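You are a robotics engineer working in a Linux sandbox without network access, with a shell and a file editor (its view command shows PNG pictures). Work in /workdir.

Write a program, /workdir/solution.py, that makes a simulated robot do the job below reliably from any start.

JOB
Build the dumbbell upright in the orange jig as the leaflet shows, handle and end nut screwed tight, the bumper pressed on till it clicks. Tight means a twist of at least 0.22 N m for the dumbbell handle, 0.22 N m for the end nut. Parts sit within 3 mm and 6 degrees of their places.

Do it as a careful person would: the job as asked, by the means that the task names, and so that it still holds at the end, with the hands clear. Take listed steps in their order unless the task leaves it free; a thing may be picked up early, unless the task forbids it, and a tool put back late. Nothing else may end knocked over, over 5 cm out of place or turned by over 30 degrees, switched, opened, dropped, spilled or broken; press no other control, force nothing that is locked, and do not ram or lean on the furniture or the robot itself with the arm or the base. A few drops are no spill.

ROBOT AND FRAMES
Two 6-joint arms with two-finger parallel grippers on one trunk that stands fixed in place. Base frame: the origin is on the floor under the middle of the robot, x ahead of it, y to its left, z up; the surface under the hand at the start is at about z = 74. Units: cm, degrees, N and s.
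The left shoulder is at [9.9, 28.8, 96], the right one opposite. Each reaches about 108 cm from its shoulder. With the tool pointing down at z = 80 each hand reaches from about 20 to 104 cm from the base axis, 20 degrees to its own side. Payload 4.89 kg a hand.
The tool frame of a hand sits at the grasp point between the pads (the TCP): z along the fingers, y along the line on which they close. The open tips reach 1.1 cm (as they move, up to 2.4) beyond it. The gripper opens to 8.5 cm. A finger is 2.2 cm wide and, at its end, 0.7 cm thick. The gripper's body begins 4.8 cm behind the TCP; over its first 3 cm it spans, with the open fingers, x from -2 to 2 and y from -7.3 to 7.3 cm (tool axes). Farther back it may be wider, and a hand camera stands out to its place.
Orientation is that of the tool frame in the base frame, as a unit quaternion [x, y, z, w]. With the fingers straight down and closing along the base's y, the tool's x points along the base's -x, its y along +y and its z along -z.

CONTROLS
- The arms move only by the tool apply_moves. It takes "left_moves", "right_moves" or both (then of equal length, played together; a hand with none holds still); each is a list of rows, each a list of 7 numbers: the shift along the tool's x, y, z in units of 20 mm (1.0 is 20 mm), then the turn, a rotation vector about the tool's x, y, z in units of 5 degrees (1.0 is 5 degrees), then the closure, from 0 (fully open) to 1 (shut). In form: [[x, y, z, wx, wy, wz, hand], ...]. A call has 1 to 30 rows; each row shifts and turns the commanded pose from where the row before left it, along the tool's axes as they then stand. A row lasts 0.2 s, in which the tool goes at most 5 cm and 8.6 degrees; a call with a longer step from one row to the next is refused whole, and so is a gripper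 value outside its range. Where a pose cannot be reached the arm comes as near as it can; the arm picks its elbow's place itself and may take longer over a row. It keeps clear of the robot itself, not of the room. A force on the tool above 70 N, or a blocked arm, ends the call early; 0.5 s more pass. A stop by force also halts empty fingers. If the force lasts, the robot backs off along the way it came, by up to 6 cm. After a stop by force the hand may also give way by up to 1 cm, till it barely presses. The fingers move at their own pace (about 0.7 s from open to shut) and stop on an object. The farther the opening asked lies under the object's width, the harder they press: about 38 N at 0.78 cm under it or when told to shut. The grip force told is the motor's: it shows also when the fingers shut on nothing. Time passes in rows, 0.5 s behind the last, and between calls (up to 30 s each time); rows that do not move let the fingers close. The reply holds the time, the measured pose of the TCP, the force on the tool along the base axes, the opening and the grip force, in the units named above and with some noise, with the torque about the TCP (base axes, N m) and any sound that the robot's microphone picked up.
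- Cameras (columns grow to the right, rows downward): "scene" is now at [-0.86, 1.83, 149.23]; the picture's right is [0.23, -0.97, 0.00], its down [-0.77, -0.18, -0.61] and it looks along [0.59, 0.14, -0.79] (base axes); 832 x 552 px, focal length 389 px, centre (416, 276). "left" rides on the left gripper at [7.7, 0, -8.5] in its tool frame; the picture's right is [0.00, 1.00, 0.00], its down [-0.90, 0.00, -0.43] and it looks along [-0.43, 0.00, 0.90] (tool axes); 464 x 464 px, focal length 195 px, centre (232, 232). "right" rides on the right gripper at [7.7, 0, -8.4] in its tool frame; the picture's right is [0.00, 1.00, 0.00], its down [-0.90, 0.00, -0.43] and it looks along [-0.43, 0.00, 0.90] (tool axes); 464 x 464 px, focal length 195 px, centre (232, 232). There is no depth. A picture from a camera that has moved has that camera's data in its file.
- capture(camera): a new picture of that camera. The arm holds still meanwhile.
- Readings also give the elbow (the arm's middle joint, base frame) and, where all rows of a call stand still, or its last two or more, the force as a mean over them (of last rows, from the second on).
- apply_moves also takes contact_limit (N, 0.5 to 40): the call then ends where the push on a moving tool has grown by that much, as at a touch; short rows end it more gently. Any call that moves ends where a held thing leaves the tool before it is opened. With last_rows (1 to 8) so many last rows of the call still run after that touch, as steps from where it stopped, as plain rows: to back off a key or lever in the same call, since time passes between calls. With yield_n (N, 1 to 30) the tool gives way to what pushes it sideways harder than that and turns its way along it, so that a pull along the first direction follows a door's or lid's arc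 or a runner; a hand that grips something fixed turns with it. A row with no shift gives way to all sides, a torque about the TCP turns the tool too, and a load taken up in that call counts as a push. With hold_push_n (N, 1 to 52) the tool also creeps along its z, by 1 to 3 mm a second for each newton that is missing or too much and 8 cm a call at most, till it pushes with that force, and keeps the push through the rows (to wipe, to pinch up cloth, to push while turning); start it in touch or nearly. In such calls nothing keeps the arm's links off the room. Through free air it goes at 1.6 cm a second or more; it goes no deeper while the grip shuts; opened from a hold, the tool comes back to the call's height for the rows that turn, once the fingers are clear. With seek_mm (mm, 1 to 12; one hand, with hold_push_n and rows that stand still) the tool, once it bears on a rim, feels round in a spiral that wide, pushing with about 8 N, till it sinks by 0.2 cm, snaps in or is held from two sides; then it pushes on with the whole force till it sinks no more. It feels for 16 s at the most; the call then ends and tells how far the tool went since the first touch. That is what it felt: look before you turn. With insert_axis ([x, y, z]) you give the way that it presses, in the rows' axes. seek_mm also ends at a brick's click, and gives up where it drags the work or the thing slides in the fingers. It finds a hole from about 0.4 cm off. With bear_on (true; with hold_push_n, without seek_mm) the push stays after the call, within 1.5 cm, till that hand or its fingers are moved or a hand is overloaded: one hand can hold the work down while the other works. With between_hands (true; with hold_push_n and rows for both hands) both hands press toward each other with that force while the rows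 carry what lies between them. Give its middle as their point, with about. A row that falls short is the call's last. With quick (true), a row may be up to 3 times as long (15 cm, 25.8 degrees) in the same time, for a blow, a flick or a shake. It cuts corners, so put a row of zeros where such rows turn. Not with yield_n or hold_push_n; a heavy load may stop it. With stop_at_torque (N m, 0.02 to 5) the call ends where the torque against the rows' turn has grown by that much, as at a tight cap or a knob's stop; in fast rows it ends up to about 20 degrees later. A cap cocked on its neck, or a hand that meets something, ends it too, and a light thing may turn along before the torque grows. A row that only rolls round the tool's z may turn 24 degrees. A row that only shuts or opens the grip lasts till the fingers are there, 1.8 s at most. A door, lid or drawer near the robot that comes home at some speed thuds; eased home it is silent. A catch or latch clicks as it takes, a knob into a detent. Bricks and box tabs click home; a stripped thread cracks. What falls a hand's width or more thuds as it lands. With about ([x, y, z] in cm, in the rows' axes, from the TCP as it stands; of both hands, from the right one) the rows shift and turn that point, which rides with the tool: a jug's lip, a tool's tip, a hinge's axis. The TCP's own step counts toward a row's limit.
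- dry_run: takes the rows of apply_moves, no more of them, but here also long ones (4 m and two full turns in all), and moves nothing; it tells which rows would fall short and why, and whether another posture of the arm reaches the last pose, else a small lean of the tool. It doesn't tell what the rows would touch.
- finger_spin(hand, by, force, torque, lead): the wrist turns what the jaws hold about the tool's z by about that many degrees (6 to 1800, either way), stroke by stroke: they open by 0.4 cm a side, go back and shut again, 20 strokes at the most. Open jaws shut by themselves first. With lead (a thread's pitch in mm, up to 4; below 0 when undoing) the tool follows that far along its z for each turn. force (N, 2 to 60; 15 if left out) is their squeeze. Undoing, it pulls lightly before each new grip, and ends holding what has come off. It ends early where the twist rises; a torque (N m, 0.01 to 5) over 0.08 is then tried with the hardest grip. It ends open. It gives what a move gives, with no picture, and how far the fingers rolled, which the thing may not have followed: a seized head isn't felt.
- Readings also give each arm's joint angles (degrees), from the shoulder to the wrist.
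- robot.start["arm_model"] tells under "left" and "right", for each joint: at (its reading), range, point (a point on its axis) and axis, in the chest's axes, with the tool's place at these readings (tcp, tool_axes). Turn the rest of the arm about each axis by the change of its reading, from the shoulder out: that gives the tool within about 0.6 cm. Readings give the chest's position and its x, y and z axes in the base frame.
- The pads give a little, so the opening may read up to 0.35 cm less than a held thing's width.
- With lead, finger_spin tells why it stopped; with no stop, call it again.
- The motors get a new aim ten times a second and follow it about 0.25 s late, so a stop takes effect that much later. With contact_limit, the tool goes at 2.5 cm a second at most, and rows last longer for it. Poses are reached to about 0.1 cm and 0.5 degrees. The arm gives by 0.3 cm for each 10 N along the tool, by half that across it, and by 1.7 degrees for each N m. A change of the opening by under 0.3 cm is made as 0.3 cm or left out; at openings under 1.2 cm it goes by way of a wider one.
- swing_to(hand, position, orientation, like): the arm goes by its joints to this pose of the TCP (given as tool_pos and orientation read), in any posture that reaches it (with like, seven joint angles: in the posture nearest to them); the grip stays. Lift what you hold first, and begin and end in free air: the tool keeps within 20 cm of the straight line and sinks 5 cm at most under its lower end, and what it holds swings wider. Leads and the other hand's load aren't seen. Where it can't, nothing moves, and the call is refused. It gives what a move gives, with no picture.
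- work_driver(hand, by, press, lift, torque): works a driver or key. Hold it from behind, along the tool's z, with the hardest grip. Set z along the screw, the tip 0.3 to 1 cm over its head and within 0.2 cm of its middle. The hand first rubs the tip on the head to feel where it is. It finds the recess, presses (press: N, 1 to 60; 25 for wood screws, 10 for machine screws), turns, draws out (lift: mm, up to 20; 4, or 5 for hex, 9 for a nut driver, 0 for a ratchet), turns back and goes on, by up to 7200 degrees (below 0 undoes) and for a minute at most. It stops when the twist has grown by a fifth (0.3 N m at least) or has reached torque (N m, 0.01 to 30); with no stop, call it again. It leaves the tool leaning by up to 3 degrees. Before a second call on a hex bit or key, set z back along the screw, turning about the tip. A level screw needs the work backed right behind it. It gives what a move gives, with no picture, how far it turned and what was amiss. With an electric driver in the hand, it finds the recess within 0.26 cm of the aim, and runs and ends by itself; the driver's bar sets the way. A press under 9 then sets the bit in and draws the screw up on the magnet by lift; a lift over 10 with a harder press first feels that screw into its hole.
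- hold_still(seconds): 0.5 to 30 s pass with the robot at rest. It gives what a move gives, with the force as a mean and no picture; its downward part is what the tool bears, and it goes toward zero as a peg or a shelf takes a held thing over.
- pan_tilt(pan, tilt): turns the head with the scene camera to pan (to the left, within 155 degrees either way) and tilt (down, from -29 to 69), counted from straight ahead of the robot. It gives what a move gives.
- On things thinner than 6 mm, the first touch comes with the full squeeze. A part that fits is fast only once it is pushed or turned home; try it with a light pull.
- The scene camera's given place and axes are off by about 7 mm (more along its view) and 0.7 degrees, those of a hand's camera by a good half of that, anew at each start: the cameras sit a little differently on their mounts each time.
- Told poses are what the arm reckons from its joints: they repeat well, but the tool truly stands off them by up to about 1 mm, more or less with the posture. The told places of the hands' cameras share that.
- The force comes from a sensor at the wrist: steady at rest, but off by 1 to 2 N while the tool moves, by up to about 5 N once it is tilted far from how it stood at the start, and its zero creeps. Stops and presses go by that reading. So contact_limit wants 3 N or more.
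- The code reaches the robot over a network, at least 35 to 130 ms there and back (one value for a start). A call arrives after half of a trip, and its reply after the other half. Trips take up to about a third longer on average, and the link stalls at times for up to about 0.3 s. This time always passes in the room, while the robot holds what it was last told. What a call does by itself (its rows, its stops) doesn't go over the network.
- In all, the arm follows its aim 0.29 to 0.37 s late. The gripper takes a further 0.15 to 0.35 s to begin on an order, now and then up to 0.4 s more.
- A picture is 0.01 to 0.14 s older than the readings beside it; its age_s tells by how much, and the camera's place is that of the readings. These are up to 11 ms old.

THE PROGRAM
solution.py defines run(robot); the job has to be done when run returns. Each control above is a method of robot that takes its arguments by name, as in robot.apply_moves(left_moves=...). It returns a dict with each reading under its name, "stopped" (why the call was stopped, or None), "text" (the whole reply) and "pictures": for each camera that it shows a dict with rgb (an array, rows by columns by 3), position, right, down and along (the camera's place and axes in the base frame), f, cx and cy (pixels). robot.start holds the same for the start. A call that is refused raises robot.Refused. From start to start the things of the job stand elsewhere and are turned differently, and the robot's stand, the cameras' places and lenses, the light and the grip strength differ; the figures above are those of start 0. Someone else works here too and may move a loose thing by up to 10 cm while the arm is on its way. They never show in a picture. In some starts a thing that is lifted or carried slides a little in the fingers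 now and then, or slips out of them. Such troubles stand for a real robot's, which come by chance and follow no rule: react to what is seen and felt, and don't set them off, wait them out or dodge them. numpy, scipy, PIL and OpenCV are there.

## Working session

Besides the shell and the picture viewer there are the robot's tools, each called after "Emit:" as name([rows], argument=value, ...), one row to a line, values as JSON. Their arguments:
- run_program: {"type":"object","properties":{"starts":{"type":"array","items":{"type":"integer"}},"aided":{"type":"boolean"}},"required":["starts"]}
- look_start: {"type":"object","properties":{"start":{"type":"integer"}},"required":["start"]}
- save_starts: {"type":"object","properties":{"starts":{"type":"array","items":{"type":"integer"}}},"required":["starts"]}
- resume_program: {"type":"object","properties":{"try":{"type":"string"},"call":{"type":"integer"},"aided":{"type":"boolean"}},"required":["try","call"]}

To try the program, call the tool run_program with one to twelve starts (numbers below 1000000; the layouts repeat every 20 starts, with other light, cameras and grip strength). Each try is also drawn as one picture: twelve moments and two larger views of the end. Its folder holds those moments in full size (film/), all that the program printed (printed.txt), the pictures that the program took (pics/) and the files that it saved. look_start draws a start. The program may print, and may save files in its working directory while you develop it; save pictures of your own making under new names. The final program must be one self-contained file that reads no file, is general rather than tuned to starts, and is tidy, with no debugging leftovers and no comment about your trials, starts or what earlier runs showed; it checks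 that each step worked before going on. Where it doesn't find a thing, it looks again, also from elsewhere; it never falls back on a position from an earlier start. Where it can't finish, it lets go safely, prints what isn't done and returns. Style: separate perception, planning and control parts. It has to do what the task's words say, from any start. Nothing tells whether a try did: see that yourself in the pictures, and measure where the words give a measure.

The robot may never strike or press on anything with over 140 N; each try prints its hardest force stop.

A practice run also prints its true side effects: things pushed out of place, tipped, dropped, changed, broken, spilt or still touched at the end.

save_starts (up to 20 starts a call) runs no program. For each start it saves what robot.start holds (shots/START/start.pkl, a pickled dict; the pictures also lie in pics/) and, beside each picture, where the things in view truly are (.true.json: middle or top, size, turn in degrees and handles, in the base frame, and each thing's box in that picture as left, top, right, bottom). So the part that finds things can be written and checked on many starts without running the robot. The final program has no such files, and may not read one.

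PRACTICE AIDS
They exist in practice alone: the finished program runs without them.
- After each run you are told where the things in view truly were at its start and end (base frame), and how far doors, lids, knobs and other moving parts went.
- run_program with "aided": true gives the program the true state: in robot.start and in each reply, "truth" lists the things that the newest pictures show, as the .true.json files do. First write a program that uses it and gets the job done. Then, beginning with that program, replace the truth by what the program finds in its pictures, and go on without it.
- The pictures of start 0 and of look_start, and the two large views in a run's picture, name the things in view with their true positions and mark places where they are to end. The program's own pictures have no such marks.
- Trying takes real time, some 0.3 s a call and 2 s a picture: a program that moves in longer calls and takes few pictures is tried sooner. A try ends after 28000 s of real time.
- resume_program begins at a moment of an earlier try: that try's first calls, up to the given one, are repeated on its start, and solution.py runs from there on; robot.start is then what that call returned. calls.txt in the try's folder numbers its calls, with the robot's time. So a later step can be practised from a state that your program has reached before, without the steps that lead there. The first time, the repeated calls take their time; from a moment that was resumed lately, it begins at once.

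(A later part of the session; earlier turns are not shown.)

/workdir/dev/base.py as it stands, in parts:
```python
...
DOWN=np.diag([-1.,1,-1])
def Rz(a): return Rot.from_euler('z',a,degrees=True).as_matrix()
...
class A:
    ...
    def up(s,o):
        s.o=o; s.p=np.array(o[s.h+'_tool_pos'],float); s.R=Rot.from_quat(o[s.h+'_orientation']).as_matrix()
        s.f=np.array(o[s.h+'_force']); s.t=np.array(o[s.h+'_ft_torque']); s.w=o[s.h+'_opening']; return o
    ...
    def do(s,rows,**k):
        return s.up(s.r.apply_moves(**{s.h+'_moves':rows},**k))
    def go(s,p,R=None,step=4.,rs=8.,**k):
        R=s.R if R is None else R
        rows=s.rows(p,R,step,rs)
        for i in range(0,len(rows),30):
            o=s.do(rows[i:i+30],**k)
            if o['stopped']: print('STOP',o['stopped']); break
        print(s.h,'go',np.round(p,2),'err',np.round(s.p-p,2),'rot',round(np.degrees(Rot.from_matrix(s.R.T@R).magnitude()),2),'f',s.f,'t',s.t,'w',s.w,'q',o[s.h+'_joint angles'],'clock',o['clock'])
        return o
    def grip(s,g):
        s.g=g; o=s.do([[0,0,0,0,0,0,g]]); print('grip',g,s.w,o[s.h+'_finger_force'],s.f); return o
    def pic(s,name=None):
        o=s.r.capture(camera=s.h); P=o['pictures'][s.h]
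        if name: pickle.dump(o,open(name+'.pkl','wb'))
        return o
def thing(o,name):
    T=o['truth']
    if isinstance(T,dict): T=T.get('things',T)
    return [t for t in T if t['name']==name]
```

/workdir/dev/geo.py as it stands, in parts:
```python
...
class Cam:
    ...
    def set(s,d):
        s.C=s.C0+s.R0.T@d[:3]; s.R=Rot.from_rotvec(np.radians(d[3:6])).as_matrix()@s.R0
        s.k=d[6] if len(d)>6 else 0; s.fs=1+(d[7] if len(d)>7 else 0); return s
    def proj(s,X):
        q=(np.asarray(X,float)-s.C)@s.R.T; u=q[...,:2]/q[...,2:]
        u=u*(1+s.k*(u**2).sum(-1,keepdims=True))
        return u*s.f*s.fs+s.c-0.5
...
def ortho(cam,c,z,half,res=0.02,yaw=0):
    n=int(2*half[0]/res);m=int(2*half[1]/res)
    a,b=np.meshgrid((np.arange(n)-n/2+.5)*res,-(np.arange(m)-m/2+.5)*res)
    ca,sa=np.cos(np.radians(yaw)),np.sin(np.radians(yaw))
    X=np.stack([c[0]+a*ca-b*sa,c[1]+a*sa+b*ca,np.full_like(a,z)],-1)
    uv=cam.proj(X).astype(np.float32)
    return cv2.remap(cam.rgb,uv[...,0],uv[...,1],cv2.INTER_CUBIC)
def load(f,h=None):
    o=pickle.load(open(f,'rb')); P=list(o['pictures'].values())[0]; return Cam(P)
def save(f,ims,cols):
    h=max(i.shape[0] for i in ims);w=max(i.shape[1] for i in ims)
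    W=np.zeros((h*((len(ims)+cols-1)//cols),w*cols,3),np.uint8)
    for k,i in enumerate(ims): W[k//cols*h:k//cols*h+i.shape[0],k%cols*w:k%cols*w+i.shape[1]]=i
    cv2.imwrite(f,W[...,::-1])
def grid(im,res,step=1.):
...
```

View /workdir/pics/m1.png

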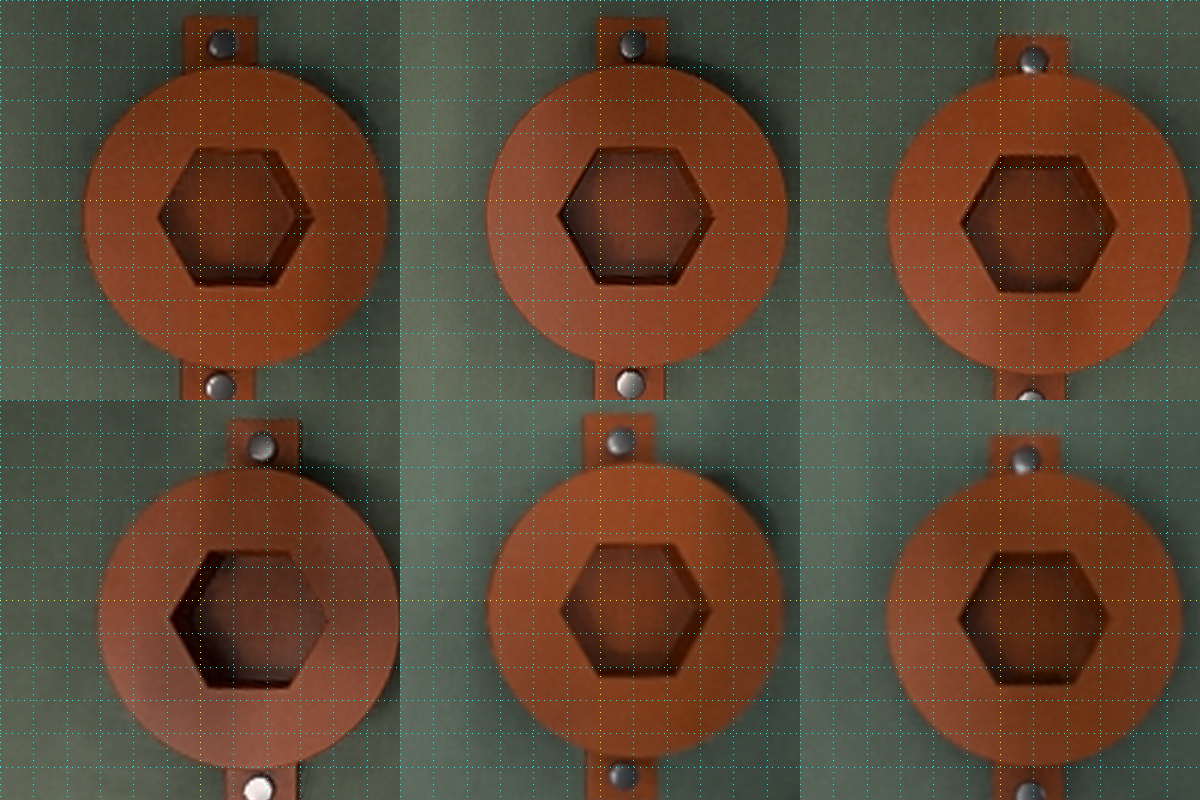

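```bash
cd /workdir/dev; cat > fit.py <<'EOF'
from geo import *
def ring(c,z,r,n=72):
    a=np.arange(n)*2*np.pi/n
    return np.stack([c[0]+r*np.cos(a),c[1]+r*np.sin(a),np.full(n,z)],1),np.stack([-np.sin(a),np.cos(a),0*a],1)
def hexagon(c,z,af,yaw,m=7):
    P=[];T=[]
    for k in range(6):
        a=np.radians(yaw+60*k); n=np.array([np.cos(a),np.sin(a),0]); t=np.array([-n[1],n[0],0])
        for u in np.linspace(-.75,.75,m)*af/2/np.sqrt(3):
            P.append(np.array([c[0],c[1],z])+n*af/2+t*u);T.append(t)
    return np.array(P),np.array(T)
def edges(cam,P,T,rng):
    uv=cam.proj(P); t=cam.proj(P+.01*T)-uv; t/=np.linalg.norm(t,axis=1,keepdims=True); n=np.stack([t[:,1],-t[:,0]],1)
    s=np.arange(-rng-2,rng+2.01,.25)
    if not hasattr(cam,'F'): cam.F=cam.rgb.astype(np.float32)
    pr=0
    for o in (-1.5,-.75,0,.75,1.5):
        Q=(uv[:,None]+n[:,None]*s[None,:,None]+o*t[:,None]).astype(np.float32)
        pr=pr+cv2.remap(cam.F,Q[...,0],Q[...,1],cv2.INTER_CUBIC)/5
    g=np.linalg.norm(gaussian_filter(pr,(0,2.5,0),order=(0,1,0)),axis=2)*4
    G=g[:,8:-8]; k=G.argmax(1)+8; i=np.arange(len(k))
    a,b,c=g[i,k-1],g[i,k],g[i,k+1]; ok=(b>=a)&(b>=c)&(b>2.5)&(uv>3).all(1)&(uv<460).all(1)
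    off=s[k]+.25*np.clip(.5*(a-c)/np.minimum(a-2*b+c,-1e-6),-1,1)
    return uv+n*off[:,None],n,ok
def fit(cams,model,x0,rngs=(8,5,3,2,1.5),prior=None,verbose=False):
    x=np.array(x0,float)
    for r in rngs:
        M=[edges(c,*model(x,k),r) for k,c in enumerate(cams)]
        def res(x):
            o=[]
            for k,(c,(e,n,ok)) in enumerate(zip(cams,M)):
                P=model(x,k)[0]; o.append(((c.proj(P)-e)*n).sum(1)[ok])
            if prior: o.append(prior(x))
            return np.concatenate(o)
        S=least_squares(res,x,loss='cauchy',f_scale=max(.25,r/5)); x=S.x
    if verbose: print('med',np.median(abs(S.fun)).round(3),len(S.fun),'sd',(np.sqrt(np.diag(np.linalg.pinv(S.jac.T@S.jac)))*.2).round(3))
    return x
def draw(cam,P,sc=4,pad=15):
    uv=cam.proj(P); l,t=np.maximum(uv.min(0)-pad,0).astype(int); r,b=(uv.max(0)+pad).astype(int)
    im=cv2.resize(cam.rgb[t:b,l:r],None,fx=sc,fy=sc,interpolation=cv2.INTER_CUBIC)
    for u in ((uv-[l,t]+.5)*sc-.5).round().astype(int): cv2.circle(im,tuple(map(int,u)),1,(0,255,255),-1)
    return im
cat=lambda *L:tuple(np.concatenate(z) for z in zip(*L))
EOF
cat > t2.py <<'EOF'
from fit import *
np.set_printoptions(suppress=True,precision=3,linewidth=150)
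for h,N in (('l',7),('r',5)):
    cams=[load(f'../runs/004_start0/j{h}{k}.pkl') for k in range(N)]
    for mode in (0,1,2):
        def model(x,k):
            d=np.r_[x[6:12],x[12] if mode>0 else 0,x[13] if mode>1 else 0]
            cams[k].set(d)
            return cat(ring(x[:2],x[2],x[3]),hexagon(x[:2],x[2],x[4],x[5]))
        x=fit(cams,model,[67.6,18.8,76,4.5,4.1,29]+[0]*8,prior=lambda x:x[6:]*.3,verbose=True)
        print(h,mode,x)
        if mode==0:
            for k,c in enumerate(cams):
                model(x,k)
                y=fit([c],lambda y,_:cat(ring(y[:2],y[2],x[3]),hexagon(y[:2],y[2],x[4],y[3])),np.r_[x[:3],x[5]],rngs=(2,1.5))
                print('   ',y-np.r_[x[:3],x[5]])
EOF
python t2.py
```

```text
med 0.128 806 sd [0.002 0.002 0.497 0.004 0.005 0.157 0.013 0.221 0.45  0.035 0.032 0.072 0.667 0.667]
l 0 [67.784 18.777 78.354  4.583  4.211 30.128 -0.096  1.253 -2.273 -0.03  -0.324  0.313  0.     0.   ]
    [-0.005 -0.002  0.04  -0.272]
    [ 0.001  0.005 -0.019  0.07 ]
    [-0.002  0.002  0.006 -0.165]
    [ 0.    -0.004  0.017  0.143]
    [-0.006 -0.003  0.001 -0.13 ]
    [-0.005  0.004 -0.03   0.384]
    [-0.005  0.003 -0.028  0.314]
med 0.114 806 sd [0.002 0.002 0.479 0.005 0.005 0.144 0.013 0.214 0.438 0.036 0.031 0.07  0.002 0.667]
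l 1 [67.782 18.778 77.672  4.562  4.188 30.054 -0.094  0.912 -1.524  0.061 -0.31   0.281 -0.016  0.   ]
med 0.109 806 sd [0.002 0.002 0.492 0.005 0.006 0.144 0.013 0.22  0.442 0.036 0.031 0.069 0.003 0.003]
l 2 [67.783 18.777 78.026  4.569  4.193 30.07  -0.098  1.067 -1.734  0.069 -0.327  0.294 -0.021 -0.007]
med 0.115 577 sd [0.002 0.003 0.669 0.005 0.006 0.188 0.015 0.288 0.603 0.034 0.033 0.079 0.667 0.667]
r 0 [67.776 18.794 75.335  4.589  4.18  29.789 -0.019 -0.124 -0.038  0.328  0.534 -0.569  0.     0.   ]
    [ 0.003  0.001  0.016 -0.089]
    [-0.005  0.001 -0.007  0.234]
    [ 0.004 -0.002 -0.023 -0.203]
    [-0.003 -0.004  0.024  0.246]
    [ 0.002 -0.003 -0.011 -0.246]
med 0.103 577 sd [0.002 0.003 0.668 0.005 0.006 0.176 0.015 0.288 0.603 0.034 0.033 0.08  0.003 0.667]
r 1 [67.773 18.796 75.407  4.57   4.16  29.754 -0.024 -0.129  0.027  0.389  0.529 -0.601 -0.018  0.   ]
med 0.104 577 sd [0.002 0.003 0.671 0.006 0.006 0.176 0.015 0.289 0.603 0.034 0.033 0.08  0.003 0.003]
r 2 [67.772 18.796 75.391  4.569  4.159 29.755 -0.023 -0.137  0.027  0.388  0.53  -0.602 -0.017  0.001]
```

```bash
cd /workdir/dev; cat > t3.py <<'EOF'
from fit import *
np.set_printoptions(suppress=True,precision=3,linewidth=150)
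D={}
for h,N in (('l',7),('r',5)):
    cams=[load(f'../runs/004_start0/j{h}{k}.pkl') for k in range(N)]
    def model(x,k):
        cams[k].set(x[6:13])
        L=[ring(x[:2],x[2],x[3]),hexagon(x[:2],x[2],x[4],x[5])]
        if k in(0,1,2) : L+=[ring(x[13:15],75.1,x[15])] if k!=2 else []
        return cat(*L)
    x=fit(cams,model,[67.78,18.78,75.5,4.57,4.17,30]+[0]*7+[54.8,21.1,2.55],prior=lambda x:x[6:13]*.3,verbose=True)
    print(x); D[h]=x[6:13]
pickle.dump(D,open('cal0.pkl','wb'))
ims=[]
for k in (0,2):
    c=load(f'../runs/004_start0/dr{k}.pkl').set(D['r'])
    im=ortho(c,[48,-13],75.8,(10,3),0.0125,56); ims.append(grid((255*(im/255)**.6).astype(np.uint8),.0125))
save('../pics/m1.png',ims,1)
EOF
python t3.py
```

```text
med 0.121 919 sd [0.001 0.001 0.038 0.004 0.005 0.144 0.011 0.023 0.043 0.031 0.026 0.067 0.002 0.012 0.014 0.004]
[67.78  18.772 75.69   4.563  4.191 30.069 -0.061  0.047  0.242  0.088 -0.213  0.321 -0.012 54.744 21.075  2.463]
med 0.116 695 sd [0.002 0.003 0.044 0.005 0.006 0.183 0.013 0.025 0.047 0.034 0.027 0.075 0.002 0.014 0.015 0.004]
[67.776 18.794 75.808  4.585  4.176 29.724 -0.033  0.074 -0.433  0.337  0.509 -0.636 -0.005 54.743 21.185  2.47 ]
```

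View /workdir/pics/m1.png

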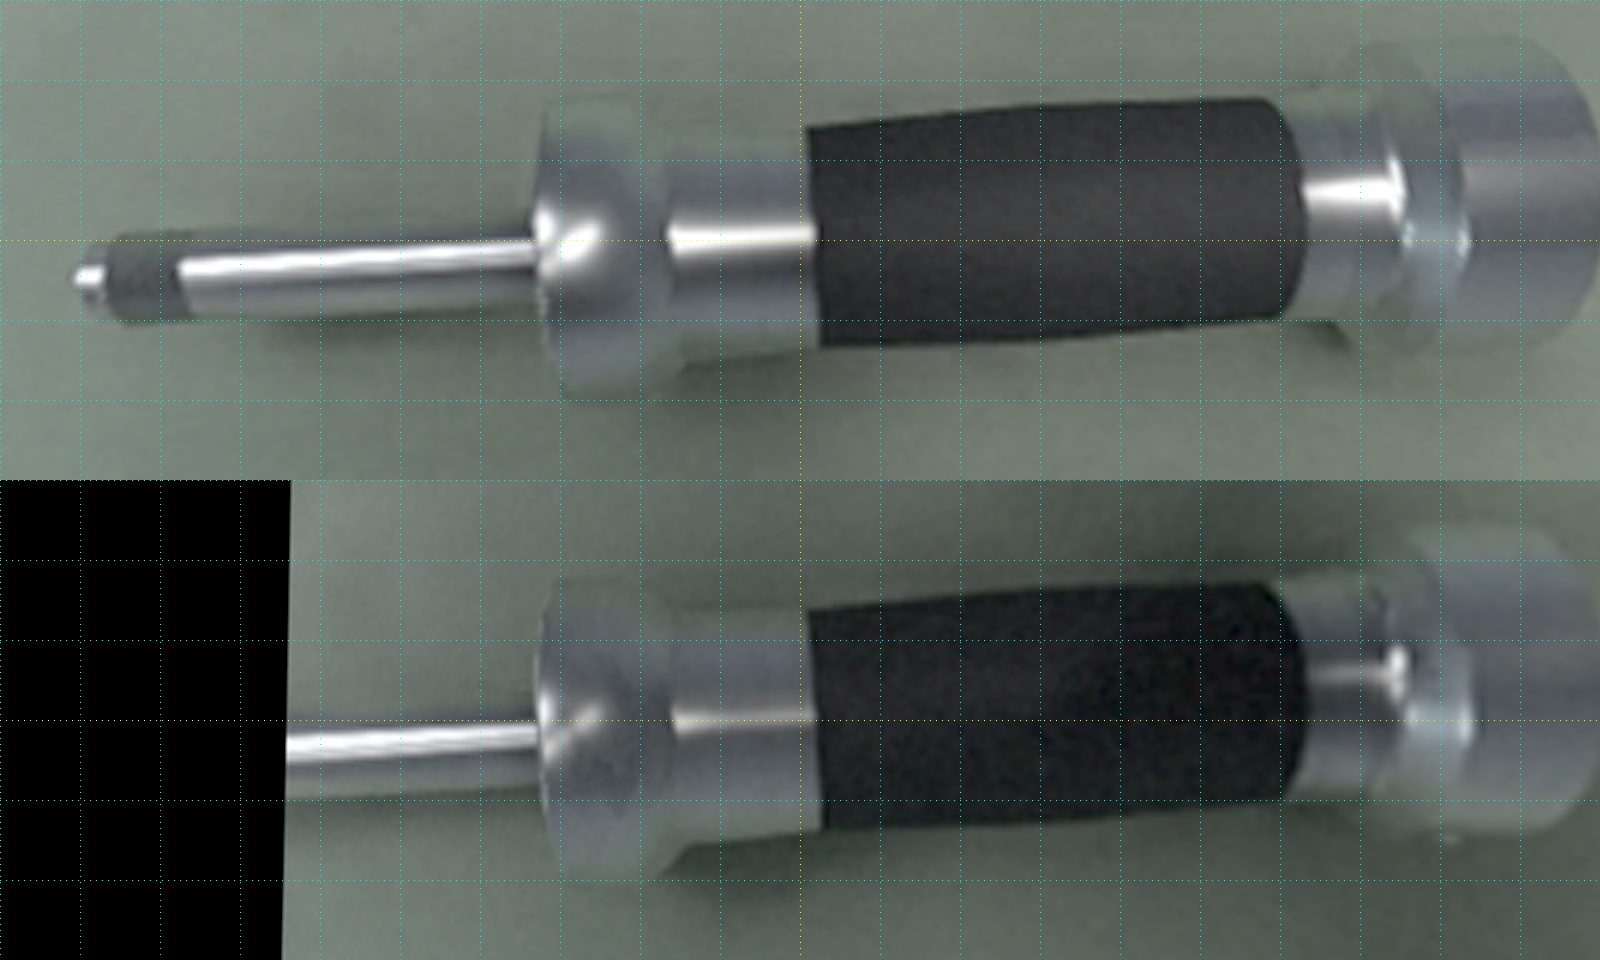

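```bash
cd /workdir/dev; cat > t4.py <<'EOF'
from fit import *
from PIL import Image
np.set_printoptions(suppress=True,precision=3,linewidth=150)
D=pickle.load(open('cal0.pkl','rb'))
def ld(p):
    P=json.load(open(p+'.json'));P['rgb']=np.array(Image.open(p+'.png').convert('RGB'));return Cam(P)
g=lambda im:(255*(im/255)**.6).astype(np.uint8)
ims=[]
cams=[load(f'../runs/004_start0/hl{k}.pkl').set(D['l']) for k in range(3)]
x=fit(cams,lambda x,k:hexagon(x[:2],x[2],x[3],x[4]),[62.7,31.7,75.8,3.9,178],rngs=(4,3,2,1.5),verbose=True);print('head',x)
for c in cams: ims.append(g(draw(c,cat(hexagon(x[:2],x[2],x[3],x[4],3),hexagon(x[:2],74,4,x[4],3),ring(x[:2],81.6,.4,8))[0],4)))
cams=[ld('../runs/003_start0/pics/'+n).set(D['l']) for n in ('030_left','008_left','012_left')]
for c in cams[::2]: ims.append(g(draw(c,cat(hexagon([77.8,19.2],75.8,4,140,3),hexagon([77.8,19.2],74,4,140,3),ring([77.8,19.2],76.4,1.1,8))[0],5)))
c=ld('../runs/003_start0/pics/027_left').set(D['l'])
ims.append(grid(g(ortho(c,[54.75,21.08],75.1,(3,3),.0125)),.0125,.5))
save('../pics/m1.png',ims,3)
EOF
python t4.py
```

```text
med 0.281 122 sd [0.007 0.006 0.02  0.01  0.35 ]
head [ 62.725  31.728  75.54    3.816 178.007]
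```

View /workdir/pics/m1.png

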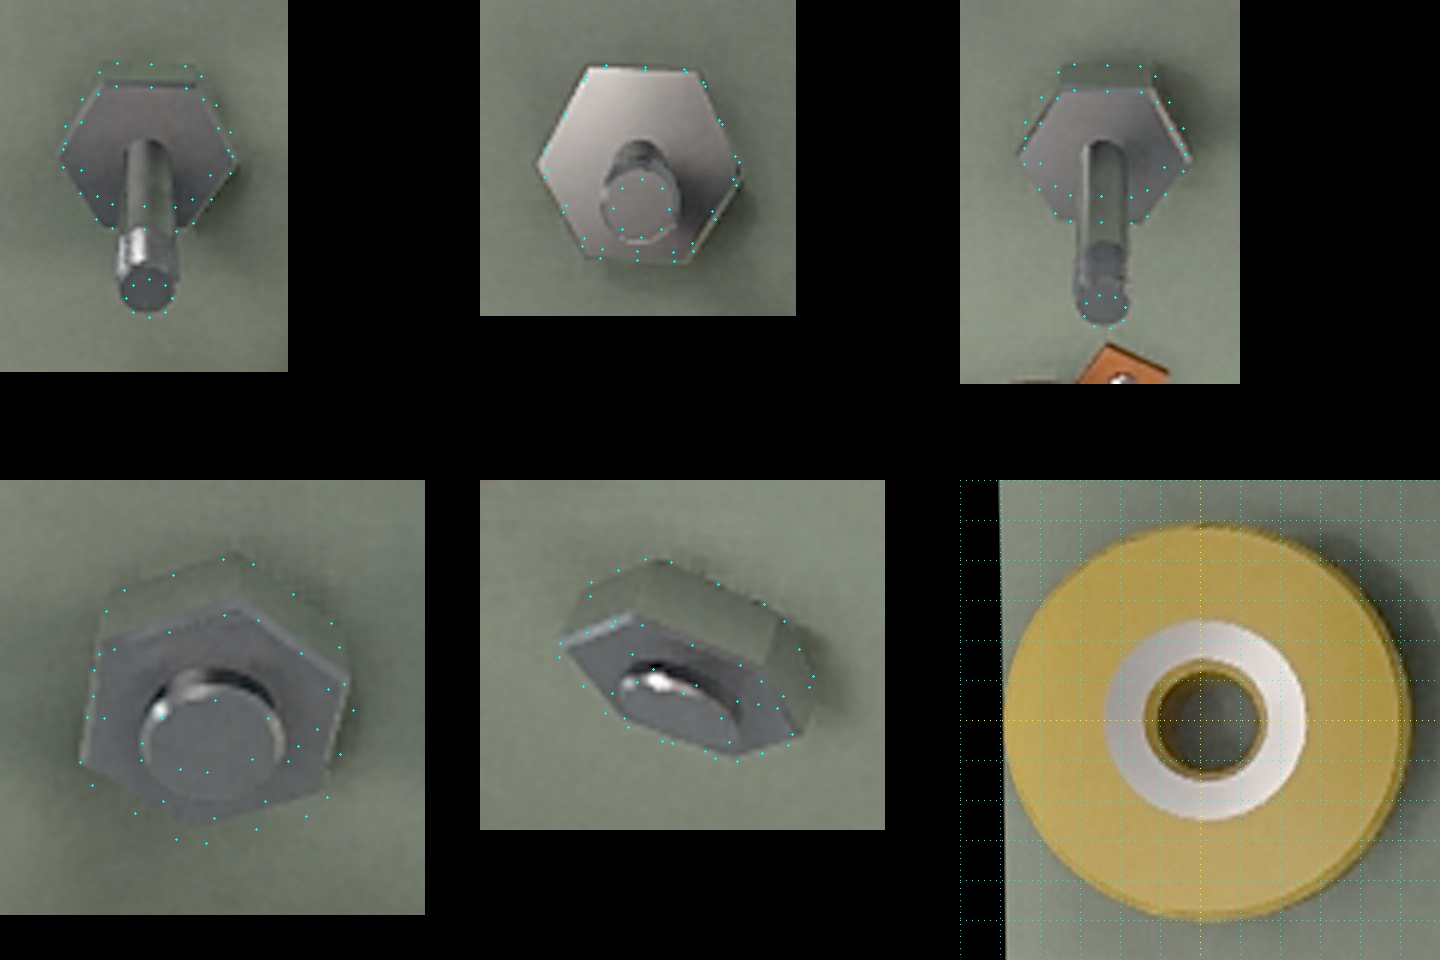

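```bash
cd /workdir; cat >> dev/base.py <<'EOF'
def reach(w): return 1.1+5.715*(np.sqrt(1-(-.093+w/11.43)**2)-.759)
def st(a,tag=''):
    print(tag,a.p,np.round(np.degrees(Rot.from_matrix(a.R@DOWN.T).as_rotvec()),2),'f',a.f,'t',a.t,'w',a.w,a.o[a.h+'_finger_force'],a.o['stopped'],a.o['clock'])
def extra(o):
    print('   >>',[l for l in o['text'].split('\n') if not l.startswith(('left_','right_','chest','head pan','clock'))])
EOF
cat dev/base.py > solution.py; cat >> solution.py <<'EOF'
def run(robot):
    L=A(robot,'left');R=A(robot,'right')
    L.go([56,52,85]); st(L)
    for i in range(2): L.up(robot.hold_still(seconds=.5)); st(L,'hold')
    for i in range(2): L.do([[0]*7]); st(L,'zero')
    for i in range(3): L.do([[0.01,0,0,0,0,0,0]]); st(L,'+.02x')
    L.go([56,52,85],DOWN); st(L)
    L.go([56,52,85],DOWN); st(L)
    L.go([40,45,79],DOWN); st(L)
    for g in (0,.3,.45,.6,.85):
        L.grip(g); L.go([40,45,77.2],DOWN)
        o=L.go([40,45,74.5],step=.1,contact_limit=4); extra(o); st(L,'touch'); print('reach',L.p[2]-74,reach(L.w))
        L.go([40,45,78],DOWN)
    L.go([50,40,88],DOWN); L.grip(.5)
    Rr=Rz(2)@DOWN*1; Rr=Rz(-2)@DOWN
    L.go([62.72,31.73,88],Rr); L.go([62.72,31.73,88],Rr); L.go([62.72,31.73,79.5],Rr); L.go([62.72,31.73,79.5],Rr)
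    L.grip(1); st(L); L.pic('held_head0')
    L.go([62.72,31.73,84],Rr); L.pic('held_head1')
    Rr=Rz(30)@DOWN
    L.go([67.78,18.78,83],Rr); L.go([67.78,18.78,82],Rr); L.pic('held_head2')
    o=L.go([67.78,18.78,79],Rr,step=.15,contact_limit=5); extra(o); st(L,'head in')
    L.grip(.5); L.go([67.78,18.78,88],Rr); L.pic('head_in')
    print(thing(L.o,'studded head'))
    L.go([72,18.78,90],DOWN); L.pic('head_in2')
    L.go([45,50,105])
EOF
```

```text
(no output)
```

Emit:
run_program(starts=[0], aided=true)

```text
start 0: the program ran to its end; ended at 68 s after 51 calls; force stops 0; side effects: none; picture: runs/005_start0/film.png
truly, at the start (base frame, cm): studded head middle [62.7, 31.7, 77.8], turned 178.0 degrees; green weight disc middle [91.4, -11.0, 74.5], turned 171.0 degrees; yellow weight disc middle [70.6, 38.7, 74.5], turned 90.0 degrees; blue weight disc middle [44.5, 18.1, 74.6], turned 34.0 degrees; red weight disc middle [45.3, 28.1, 74.7], turned -100.0 degrees; red weight disc middle [53.3, 40.7, 74.7], turned 162.0 degrees; blue weight disc middle [75.7, 9.4, 74.6], turned -131.0 degrees; yellow weight disc middle [54.8, 21.1, 74.5], turned 140.0 degrees; green weight disc middle [74.6, -18.5, 74.5], turned -112.0 degrees; dumbbell handle middle [48.0, -13.0, 75.9], turned -124.0 degrees; end nut middle [77.8, 19.2, 75.2], turned 140.0 degrees; end bumper middle [48.9, 9.1, 74.6], turned 69.0 degrees; leaflet middle [88.4, 46.3, 87.3], turned -95.0 degrees
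truly, at the end (base frame, cm): studded head middle [61.1, 36.6, 77.8], turned -179.0 degrees; green weight disc middle [91.4, -11.0, 74.5], turned 171.0 degrees; yellow weight disc middle [70.6, 38.7, 74.5], turned 90.0 degrees; blue weight disc middle [44.5, 18.1, 74.6], turned 34.0 degrees; red weight disc middle [45.3, 28.1, 74.7], turned -100.0 degrees; red weight disc middle [53.3, 40.7, 74.7], turned 162.0 degrees; blue weight disc middle [75.7, 9.4, 74.6], turned -131.0 degrees; yellow weight disc middle [54.8, 21.1, 74.5], turned 140.0 degrees; green weight disc middle [74.6, -18.5, 74.5], turned -112.0 degrees; dumbbell handle middle [48.0, -13.0, 75.9], turned -124.0 degrees; end nut middle [77.8, 19.2, 75.2], turned 140.0 degrees; end bumper middle [48.9, 9.1, 74.6], turned 69.0 degrees
 0.0, 148.8, 156.6, 90.0, -28.2] clock 43.2
left go [50 40 88] err [ 0.   -0.07  0.04] rot 0.11 f [-0.4  0.  -0.1] t [-0.01 -0.05 -0.01] w 1.24 q [-15.0, 3.8, 0.0, 128.1, 131.9, 90.1, -15.0] clock 44.7
grip 0.5 4.24 0.1 [-0.4  0.3 -0.2]
left go [62.72 31.73 88.  ] err [ 0.06 -0.02 -0.12] rot 0.37 f [-0.3  0.5 -0.2] t [-0.07 -0.04 -0.03] w 4.24 q [-3.2, 20.6, 0.0, 106.5, 126.8, 89.9, -5.3] clock 47.8
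left go [62.72 31.73 88.  ] err [0.01 0.11 0.03] rot 0.35 f [ 0.   0.5 -0.1] t [-0.08 -0.01 -0.02] w 4.24 q [-3.3, 20.3, 0.0, 106.9, 127.5, 90.0, -5.4] clock 48.6
left go [62.72 31.73 79.5 ] err [-0.1  -0.06  0.04] rot 0.24 f [0.3 0.1 0.7] t [0.   0.05 0.  ] w 4.24 q [-3.1, 28.5, 0.0, 110.4, 138.7, 90.0, -5.2] clock 49.8
left go [62.72 31.73 79.5 ] err [ 0.05  0.01 -0.06] rot 0.24 f [-0.2  0.2  0.5] t [-0.02 -0.02  0.  ] w 4.24 q [-3.2, 28.8, 0.0, 110.2, 138.8, 90.0, -5.2] clock 50.7
grip 1 0.0 30.6 [0.1 0.1 0.1]
 [62.78 31.72 79.51] [ 0.    0.11 -2.06] f [0.1 0.1 0.1] t [-0.01  0.03  0.  ] w 0.0 30.6 None 52.8
left go [62.72 31.73 84.  ] err [ 0.02 -0.04 -0.02] rot 0.41 f [ 0.3  0.1 -0.3] t [-0.01  0.05 -0.02] w 0.0 q [-3.1, 24.0, 0.0, 108.8, 133.0, 90.0, -4.7] clock 53.9
left go [67.78 18.78 83.  ] err [-0.13 -0.03 -0.06] rot 0.42 f [ 0.2  0.2 -0.3] t [-0.01  0.04 -0.02] w 0.0 q [9.0, 33.8, 0.0, 94.4, 128.4, 90.2, 38.8] clock 55.5
left go [67.78 18.78 82.  ] err [0.04 0.01 0.01] rot 0.33 f [-0.2  0.5  0.3] t [-0.06 -0.03  0.  ] w 0.0 q [8.8, 34.8, 0.0, 94.2, 128.8, 89.9, 38.6] clock 56.4
left go [67.78 18.78 79.  ] err [0.05 0.04 0.07] rot 0.26 f [0.  0.3 0.5] t [-0.04  0.    0.  ] w 0.0 q [8.8, 37.4, 0.0, 95.0, 132.2, 89.9, 39.1] clock 61.3
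   >> ["left joints allow a turn about the tool's z of: [210.0, -130.0]"]
head in [67.83 18.82 79.07] [ 0.    0.23 30.13] f [0.  0.3 0.5] t [-0.04  0.    0.  ] w 0.0 30.6 None 61.3
grip 0.5 4.24 0.1 [0.2 0.3 0.4]
left go [67.78 18.78 88.  ] err [-0.04  0.04 -0.05] rot 0.44 f [ 0.4  0.1 -0.4] t [-0.01  0.06 -0.01] w 4.24 q [8.9, 29.9, 0.0, 92.1, 122.3, 90.1, 39.2] clock 64.0
[{'name': 'studded head', 'centre': [61.1, 36.6, 77.8], 'size': [4.0, 4.6, 7.6], 'yaw': -179.0, 'tilt': 0, 'foot_top_z': [74.0, 81.7]}]
left go [72.   18.78 90.  ] err [ 0.   -0.03  0.02] rot 0.23 f [0.  0.2 0. ] t [-0.04 -0.01 -0.01] w 4.24 q [8.4, 33.6, 0.0, 82.4, 115.8, 89.9, 8.3] clock 65.5
left go [ 45  50 105] err [ 0.01  0.15 -0.22] rot 0.43 f [0.3 0.5 0.4] t [-0.05  0.05  0.  ] w 4.24 q [-31.5, -14.8, 0.0, 116.7, 102.0, 89.8, -31.4] clock 68.4
```

```bash
cd /workdir; cat runs/005_start0/printed.txt | grep -v '^left go' | cut -c1-250; grep -c . runs/005_start0/calls.txt
```

```text
 [55.97 51.93 84.99] [-0.11  0.11  0.  ] f [ 0.1  0.1 -0.1] t [-0.03  0.01  0.  ] w 8.52 0.0 None 1.6
hold [55.96 51.98 84.96] [0. 0. 0.] f [0.  0.1 0. ] t [-0.01 -0.01  0.  ] w 8.52 0.0 None 2.7
hold [55.96 51.98 84.96] [0. 0. 0.] f [ 0.2  0.  -0.1] t [-0.01  0.01  0.  ] w 8.52 0.1 None 3.8
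zero [55.96 51.98 84.96] [0. 0. 0.] f [ 0.   0.  -0.1] t [ 0.   -0.02  0.01] w 8.52 0.1 None 4.6
zero [55.96 51.98 84.96] [0. 0. 0.] f [0.1 0.  0. ] t [0. 0. 0.] w 8.52 0.1 None 5.5
+.02x [55.96 51.98 84.96] [0. 0. 0.] f [0.1 0.1 0.1] t [-0.01 -0.01  0.01] w 8.52 0.0 None 6.3
+.02x [55.96 51.98 84.96] [0. 0. 0.] f [ 0.1  0.  -0.1] t [0. 0. 0.] w 8.52 0.0 None 7.2
+.02x [55.96 51.98 84.96] [0. 0. 0.] f [ 0.2 -0.1 -0.1] t [0.02 0.02 0.  ] w 8.52 0.0 None 8.0
 [55.98 51.99 85.03] [0. 0. 0.] f [-0.1 -0.1 -0.1] t [ 0.02 -0.02 -0.01] w 8.52 0.0 None 8.9
 [56.08 52.01 84.97] [0. 0. 0.] f [ 0.  -0.7 -0.2] t [ 0.09  0.   -0.01] w 8.52 0.1 None 9.7
 [39.86 44.97 79.04] [ 0.   -0.23  0.  ] f [ 0.1  0.2 -0.1] t [-0.01  0.03  0.  ] w 8.52 0.0 None 11.4
grip 0 8.52 0.0 [ 0.2  0.4 -0.1]
STOP stopped in row 23 (left hand): the force on the tool changed by as much as was asked; the commanded pose now lies on the row's line, as far along as the tool got
   >> ["left joints allow a turn about the tool's z of: [140.0, -200.0]", "stopped in row 23 (left hand): the force on the tool changed by as much as was asked; the commanded pose now lies on the row's line, as far along as the tool got"]
touch [40.01 45.05 75.09] [0. 0. 0.] f [0.1 0.1 0.2] t [0.   0.02 0.  ] w 8.52 0.0 stopped in row 23 (left hand): the force on the tool changed by as much as was asked; the commanded pose now lies on the row's line, as far along as the tool got 18.3
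reach 1.0900000000000034 1.0935360131757308
grip 0.3 5.92 0.0 [ 0.2 -0.1 -0.1]
STOP stopped in row 15 (left hand): the force on the tool changed by as much as was asked; the commanded pose now lies on the row's line, as far along as the tool got
   >> ["left joints allow a turn about the tool's z of: [140.0, -200.0]", "stopped in row 15 (left hand): the force on the tool changed by as much as was asked; the commanded pose now lies on the row's line, as far along as the tool got"]
touch [40.05 45.   75.92] [0. 0. 0.] f [ 0.2 -0.1  0.4] t [0.02 0.01 0.  ] w 5.92 0.1 stopped in row 15 (left hand): the force on the tool changed by as much as was asked; the commanded pose now lies on the row's line, as far along as the tool got 24
reach 1.9200000000000017 1.935668696102268
grip 0.45 4.72 0.0 [ 0.  -0.1 -0.4]
STOP stopped in row 13 (left hand): the force on the tool changed by as much as was asked; the commanded pose now lies on the row's line, as far along as the tool got
   >> ["left joints allow a turn about the tool's z of: [140.0, -200.0]", "stopped in row 13 (left hand): the force on the tool changed by as much as was asked; the commanded pose now lies on the row's line, as far along as the tool got"]
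touch [40.05 45.08 76.14] [0. 0. 0.] f [0.  0.2 1.2] t [-0.02  0.03  0.01] w 4.72 0.1 stopped in row 13 (left hand): the force on the tool changed by as much as was asked; the commanded pose now lies on the row's line, as far along as the tool got 30
reach 2.1400000000000006 2.176905886205069
grip 0.6 3.44 0.1 [-0.1  0.3 -0.3]
STOP stopped in row 12 (left hand): the force on the tool changed by as much as was asked; the commanded pose now lies on the row's line, as far along as the tool got
   >> ["left joints allow a turn about the tool's z of: [140.0, -200.0]", "stopped in row 12 (left hand): the force on the tool changed by as much as was asked; the commanded pose now lies on the row's line, as far along as the tool got"]
touch [40.04 45.02 76.33] [ 0.   -0.11  0.  ] f [0.4 0.3 0.6] t [-0.05  0.03  0.  ] w 3.44 0.0 stopped in row 12 (left hand): the force on the tool changed by as much as was asked; the commanded pose now lies on the row's line, as far along as the to
reach 2.3299999999999983 2.352366955480825
grip 0.85 1.24 0.0 [ 0.1  0.2 -0.1]
STOP stopped in row 10 (left hand): the force on the tool changed by as much as was asked; the commanded pose now lies on the row's line, as far along as the tool got
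   >> ["left joints allow a turn about the tool's z of: [140.0, -200.0]", "stopped in row 10 (left hand): the force on the tool changed by as much as was asked; the commanded pose now lies on the row's line, as far along as the tool got"]
touch [40.02 44.98 76.43] [ 0.   -0.11  0.  ] f [0.  0.2 0.3] t [-0.01  0.01  0.  ] w 1.24 0.0 stopped in row 10 (left hand): the force on the tool changed by as much as was asked; the commanded pose now lies on the row's line, as far along as the to
reach 2.430000000000007 2.476629645254932
grip 0.5 4.24 0.1 [-0.4  0.3 -0.2]
grip 1 0.0 30.6 [0.1 0.1 0.1]
 [62.78 31.72 79.51] [ 0.    0.11 -2.06] f [0.1 0.1 0.1] t [-0.01  0.03  0.  ] w 0.0 30.6 None 52.8
   >> ["left joints allow a turn about the tool's z of: [210.0, -130.0]"]
head in [67.83 18.82 79.07] [ 0.    0.23 30.13] f [0.  0.3 0.5] t [-0.04  0.    0.  ] w 0.0 30.6 None 61.3
grip 0.5 4.24 0.1 [0.2 0.3 0.4]
[{'name': 'studded head', 'centre': [61.1, 36.6, 77.8], 'size': [4.0, 4.6, 7.6], 'yaw': -179.0, 'tilt': 0, 'foot_top_z': [74.0, 81.7]}]
51
```

```bash
cd /workdir; cat > dev/base.py <<'EOF'
import numpy as np, cv2, pickle
from scipy.spatial.transform import Rotation as Rot
np.set_printoptions(suppress=True,precision=2,linewidth=200)
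DOWN=np.diag([-1.,1,-1])
def Rz(a): return Rot.from_euler('z',a,degrees=True).as_matrix()
def Ry(a): return Rot.from_euler('y',a,degrees=True).as_matrix()
def Rx(a): return Rot.from_euler('x',a,degrees=True).as_matrix()
def Y(a): return Rz(a)@DOWN
class A:
    def __init__(s,robot,h,g=0.):
        s.r=robot; s.h=h; s.g=g; s.up(robot.start); s.sync()
    def sync(s): s.cp=s.p.copy(); s.cR=s.R.copy()
    def up(s,o):
        s.o=o; s.p=np.array(o[s.h+'_tool_pos'],float); s.R=Rot.from_quat(o[s.h+'_orientation']).as_matrix()
        s.f=np.array(o[s.h+'_force']); s.t=np.array(o[s.h+'_ft_torque']); s.w=o[s.h+'_opening']; return o
    def rows(s,p,R,step=4.,rs=8.):
        p=np.array(p,float); d=p-s.cp; rv=Rot.from_matrix(s.cR.T@R).as_rotvec()
        n=int(max(1,np.ceil(np.linalg.norm(d)/step),np.ceil(np.degrees(np.linalg.norm(rv))/rs)))
        out=[];C=s.cR
        for i in range(n):
            out.append([*(C.T@d/n/2),*(np.degrees(rv)/n/5),s.g]); C=C@Rot.from_rotvec(rv/n).as_matrix()
        return [[float(v) for v in r] for r in out]
    def do(s,rows,**k):
        return s.up(s.r.apply_moves(**{s.h+'_moves':rows},**k))
    def still(s,n=2,**k): return s.do([[0,0,0,0,0,0,s.g]]*n,**k)
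    def go(s,p,R=None,step=4.,rs=8.,settle=0,**k):
        R=s.cR if R is None else R
        rows=s.rows(p,R,step,rs)+[[0,0,0,0,0,0,s.g]]*settle
        s.cp=np.array(p,float); s.cR=R
        for i in range(0,len(rows),30):
            o=s.do(rows[i:i+30],**k)
            if o['stopped']: print('STOP',o['stopped'][:90]); s.cp=s.p.copy(); break
        if np.linalg.norm(s.p-s.cp)>.3: print('SHORT',s.cp,s.p,o[s.h+'_joint angles']); extra(o)
        return o
    def grip(s,g):
        s.g=g; return s.do([[0,0,0,0,0,0,g]])
    def width(s,w): return s.grip(float(np.clip(1-w/8.5,0,1)))
    def pic(s,name=None):
        o=s.up(s.r.capture(camera=s.h))
        if name: pickle.dump(o,open(name+'.pkl','wb'))
        return o
def thing(o,name,near=None):
    T=o['truth']
    if isinstance(T,dict): T=T.get('things',T)
    T=[t for t in T if name in t['name']]
    if near is not None: T.sort(key=lambda t:np.hypot(t['centre'][0]-near[0],t['centre'][1]-near[1]))
    return T[0] if T else None
def reach(w): return 1.07+5.715*(np.sqrt(1-(-.093+w/11.43)**2)-.759)
def st(a,tag=''):
    print(tag,a.p,np.round(np.degrees(Rot.from_matrix(a.R@DOWN.T).as_rotvec()),2),'f',a.f,'t',a.t,'w',a.w,a.o[a.h+'_finger_force'],a.o['clock']); extra(a.o)
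def extra(o):
    L=[l for l in o['text'].split('\n') if not l.startswith(('left_','right_','chest','head pan','clock','left joints','right joints','taken'))]
    if L: print('   >>',L)
def find(a,name,near,z,yaw=0):
    for i in range(4):
        a.go([near[0],near[1],z],Y(yaw),settle=1); t=thing(a.pic(),name,near)
        if np.hypot(*(np.array(t['centre'][:2])-near[:2]))<.12: return t
        near=np.array(t['centre'][:2])
EOF
cat dev/base.py > solution.py; cat >> solution.py <<'EOF'
J=np.array([67.78,18.78])
def disc(a,col,near,d,zb,yaw=0):
    a.go([*a.cp[:2],max(a.cp[2],90)]); a.go([*near,90],Y(yaw)); a.width(d+1.6)
    t=find(a,col,np.array(near),80,yaw); c=t['centre']; z=74.15+reach(d)
    a.go([c[0],c[1],z],settle=1); st(a,'pre'); a.grip(1); st(a,col+' gripped')
    a.go([c[0],c[1],z+10],settle=3); st(a,'lifted')
    z0=z-74
    a.go([*J,z0+84]);a.go([*J,z0+82.1],settle=2); st(a,'above'); a.pic('above_'+col)
    a.go([*J,z0+zb-.3],step=.25,contact_limit=5); st(a,'down'); print('bottom z',a.p[2]-z0)
    if a.p[2]-z0>zb+1:
        a.still(5,hold_push_n=8,seek_mm=4); st(a,'seek'); a.sync()
        a.go([*a.p[:2],z0+zb-.3],step=.25,contact_limit=5); st(a,'down'); print('bottom z',a.p[2]-z0)
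    a.width(d+1.2); a.go([*J,90]); print(thing(a.pic(),col,J))
def run(robot):
    L=A(robot,'left');R=A(robot,'right')
    R.go([50,-30,100])
    L.width(4)
    t=find(L,'head',np.array([62.7,31.7]),86); c=t['centre']; ya=(t['yaw']+30)%60-30
    L.go([c[0],c[1],86],Y(ya)); L.go([c[0],c[1],79.0],settle=1)
    L.grip(1); st(L); L.pic('held_head0')
    L.go([c[0],c[1],84],settle=3); st(L); L.pic('held_head1')
    L.go([*J,83],Y(30)); L.go([*J,81.5],settle=2); st(L); L.pic('held_head2')
    o=L.go([*J,78.5],step=.15,contact_limit=5); st(L,'head in')
    L.width(4); L.go([*J,88]); L.pic('head_in')
    print(thing(L.o,'studded head'))
    R.go([50,-30,100]);L.go([45,50,100],DOWN)
    disc(R,'green',[74.6,-18.5],4.7,76.0)
    R.go([50,-30,100])
    disc(L,'yellow',[54.8,21.1],5.1,77.0)
    disc(L,'blue',[44.5,18.1],5.5,78.1,90)
    disc(L,'red',[53.3,40.7],5.9,79.3)
    L.go([45,50,105])
EOF
```

```text
(no output)
```

Emit:
run_program(starts=[0], aided=true)

```text
start 0: the program crashed; ended at 5 s after 4 calls; force stops 0; side effects: none; picture: runs/006_start0/film.png
truly, at the start (base frame, cm): studded head middle [62.7, 31.7, 77.8], turned 178.0 degrees; green weight disc middle [91.4, -11.0, 74.5], turned 171.0 degrees; yellow weight disc middle [70.6, 38.7, 74.5], turned 90.0 degrees; blue weight disc middle [44.5, 18.1, 74.6], turned 34.0 degrees; red weight disc middle [45.3, 28.1, 74.7], turned -100.0 degrees; red weight disc middle [53.3, 40.7, 74.7], turned 162.0 degrees; blue weight disc middle [75.7, 9.4, 74.6], turned -131.0 degrees; yellow weight disc middle [54.8, 21.1, 74.5], turned 140.0 degrees; green weight disc middle [74.6, -18.5, 74.5], turned -112.0 degrees; dumbbell handle middle [48.0, -13.0, 75.9], turned -124.0 degrees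; end nut middle [77.8, 19.2, 75.2], turned 140.0 degrees; end bumper middle [48.9, 9.1, 74.6], turned 69.0 degrees; leaflet middle [88.4, 46.3, 87.3], turned -95.0 degrees
truly, at the end (base frame, cm): studded head middle [62.7, 31.7, 77.8], turned 178.0 degrees; green weight disc middle [91.4, -11.0, 74.5], turned 171.0 degrees; yellow weight disc middle [70.6, 38.7, 74.5], turned 90.0 degrees; blue weight disc middle [44.5, 18.1, 74.6], turned 34.0 degrees; red weight disc middle [45.3, 28.1, 74.7], turned -100.0 degrees; red weight disc middle [53.3, 40.7, 74.7], turned 162.0 degrees; blue weight disc middle [75.7, 9.4, 74.6], turned -131.0 degrees; yellow weight disc middle [54.8, 21.1, 74.5], turned 140.0 degrees; green weight disc middle [74.6, -18.5, 74.5], turned -112.0 degrees; dumbbell handle middle [48.0, -13.0, 75.9], turned -124.0 degrees; end nut middle [77.8, 19.2, 75.2], turned 140.0 degrees; end bumper middle [48.9, 9.1, 74.6], turned 69.0 degrees; leaflet middle [88.4, 46.3, 87.3], turned -95.0 degrees; sports tape roll middle [52.8, -57.0, 75.2], turned 90.0 degrees; balm tin middle [63.8, -57.0, 75.1], turned -82.0 degrees
Traceback (most recent call last):
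  File "solution.py", line 76, in run
    t=find(L,'head',np.array([62.7,31.7]),86); c=t['centre']; ya=(t['yaw']+30)%60-30
  File "solution.py", line 56, in find
    a.go([near[0],near[1],z],Y(yaw),settle=1); t=thing(a.pic(),name,near)
                                                       ~~~~~^^
  File "solution.py", line 39, in pic
    o=s.up(s.r.capture(camera=s.h))
  File "solution.py", line 14, in up
    s.o=o; s.p=np.array(o[s.h+'_tool_pos'],float); s.R=Rot.from_quat(o[s.h+'_orientation']).as_matrix()
                        ~^^^^^^^^^^^^^^^^^
KeyError: 'left_tool_pos'
```

```bash
cd /workdir; cat runs/006_start0/printed.txt | cut -c1-250 | head -30; grep -c . runs/006_start0/calls.txt
```

```text
Traceback (most recent call last):
  File "solution.py", line 76, in run
    t=find(L,'head',np.array([62.7,31.7]),86); c=t['centre']; ya=(t['yaw']+30)%60-30
  File "solution.py", line 56, in find
    a.go([near[0],near[1],z],Y(yaw),settle=1); t=thing(a.pic(),name,near)
                                                       ~~~~~^^
  File "solution.py", line 39, in pic
    o=s.up(s.r.capture(camera=s.h))
  File "solution.py", line 14, in up
    s.o=o; s.p=np.array(o[s.h+'_tool_pos'],float); s.R=Rot.from_quat(o[s.h+'_orientation']).as_matrix()
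                        ~^^^^^^^^^^^^^^^^^
KeyError: 'left_tool_pos'
4
```

```bash
cd /workdir; sed -i 's/o=s.up(s.r.capture(camera=s.h))/o=s.r.capture(camera=s.h); o["tool"]=(s.p,s.R,s.w)/; s/thing(L.o,.studded head.)/thing(L.pic(),"head")/' dev/base.py solution.py; python -c "
import pickle;o=pickle.load(open('runs/004_start0/jl0.pkl','rb'));print(list(o),o['text'])"
```

```text
['stopped', 'text', 'taken', 'truth', 'pictures'] taken
```

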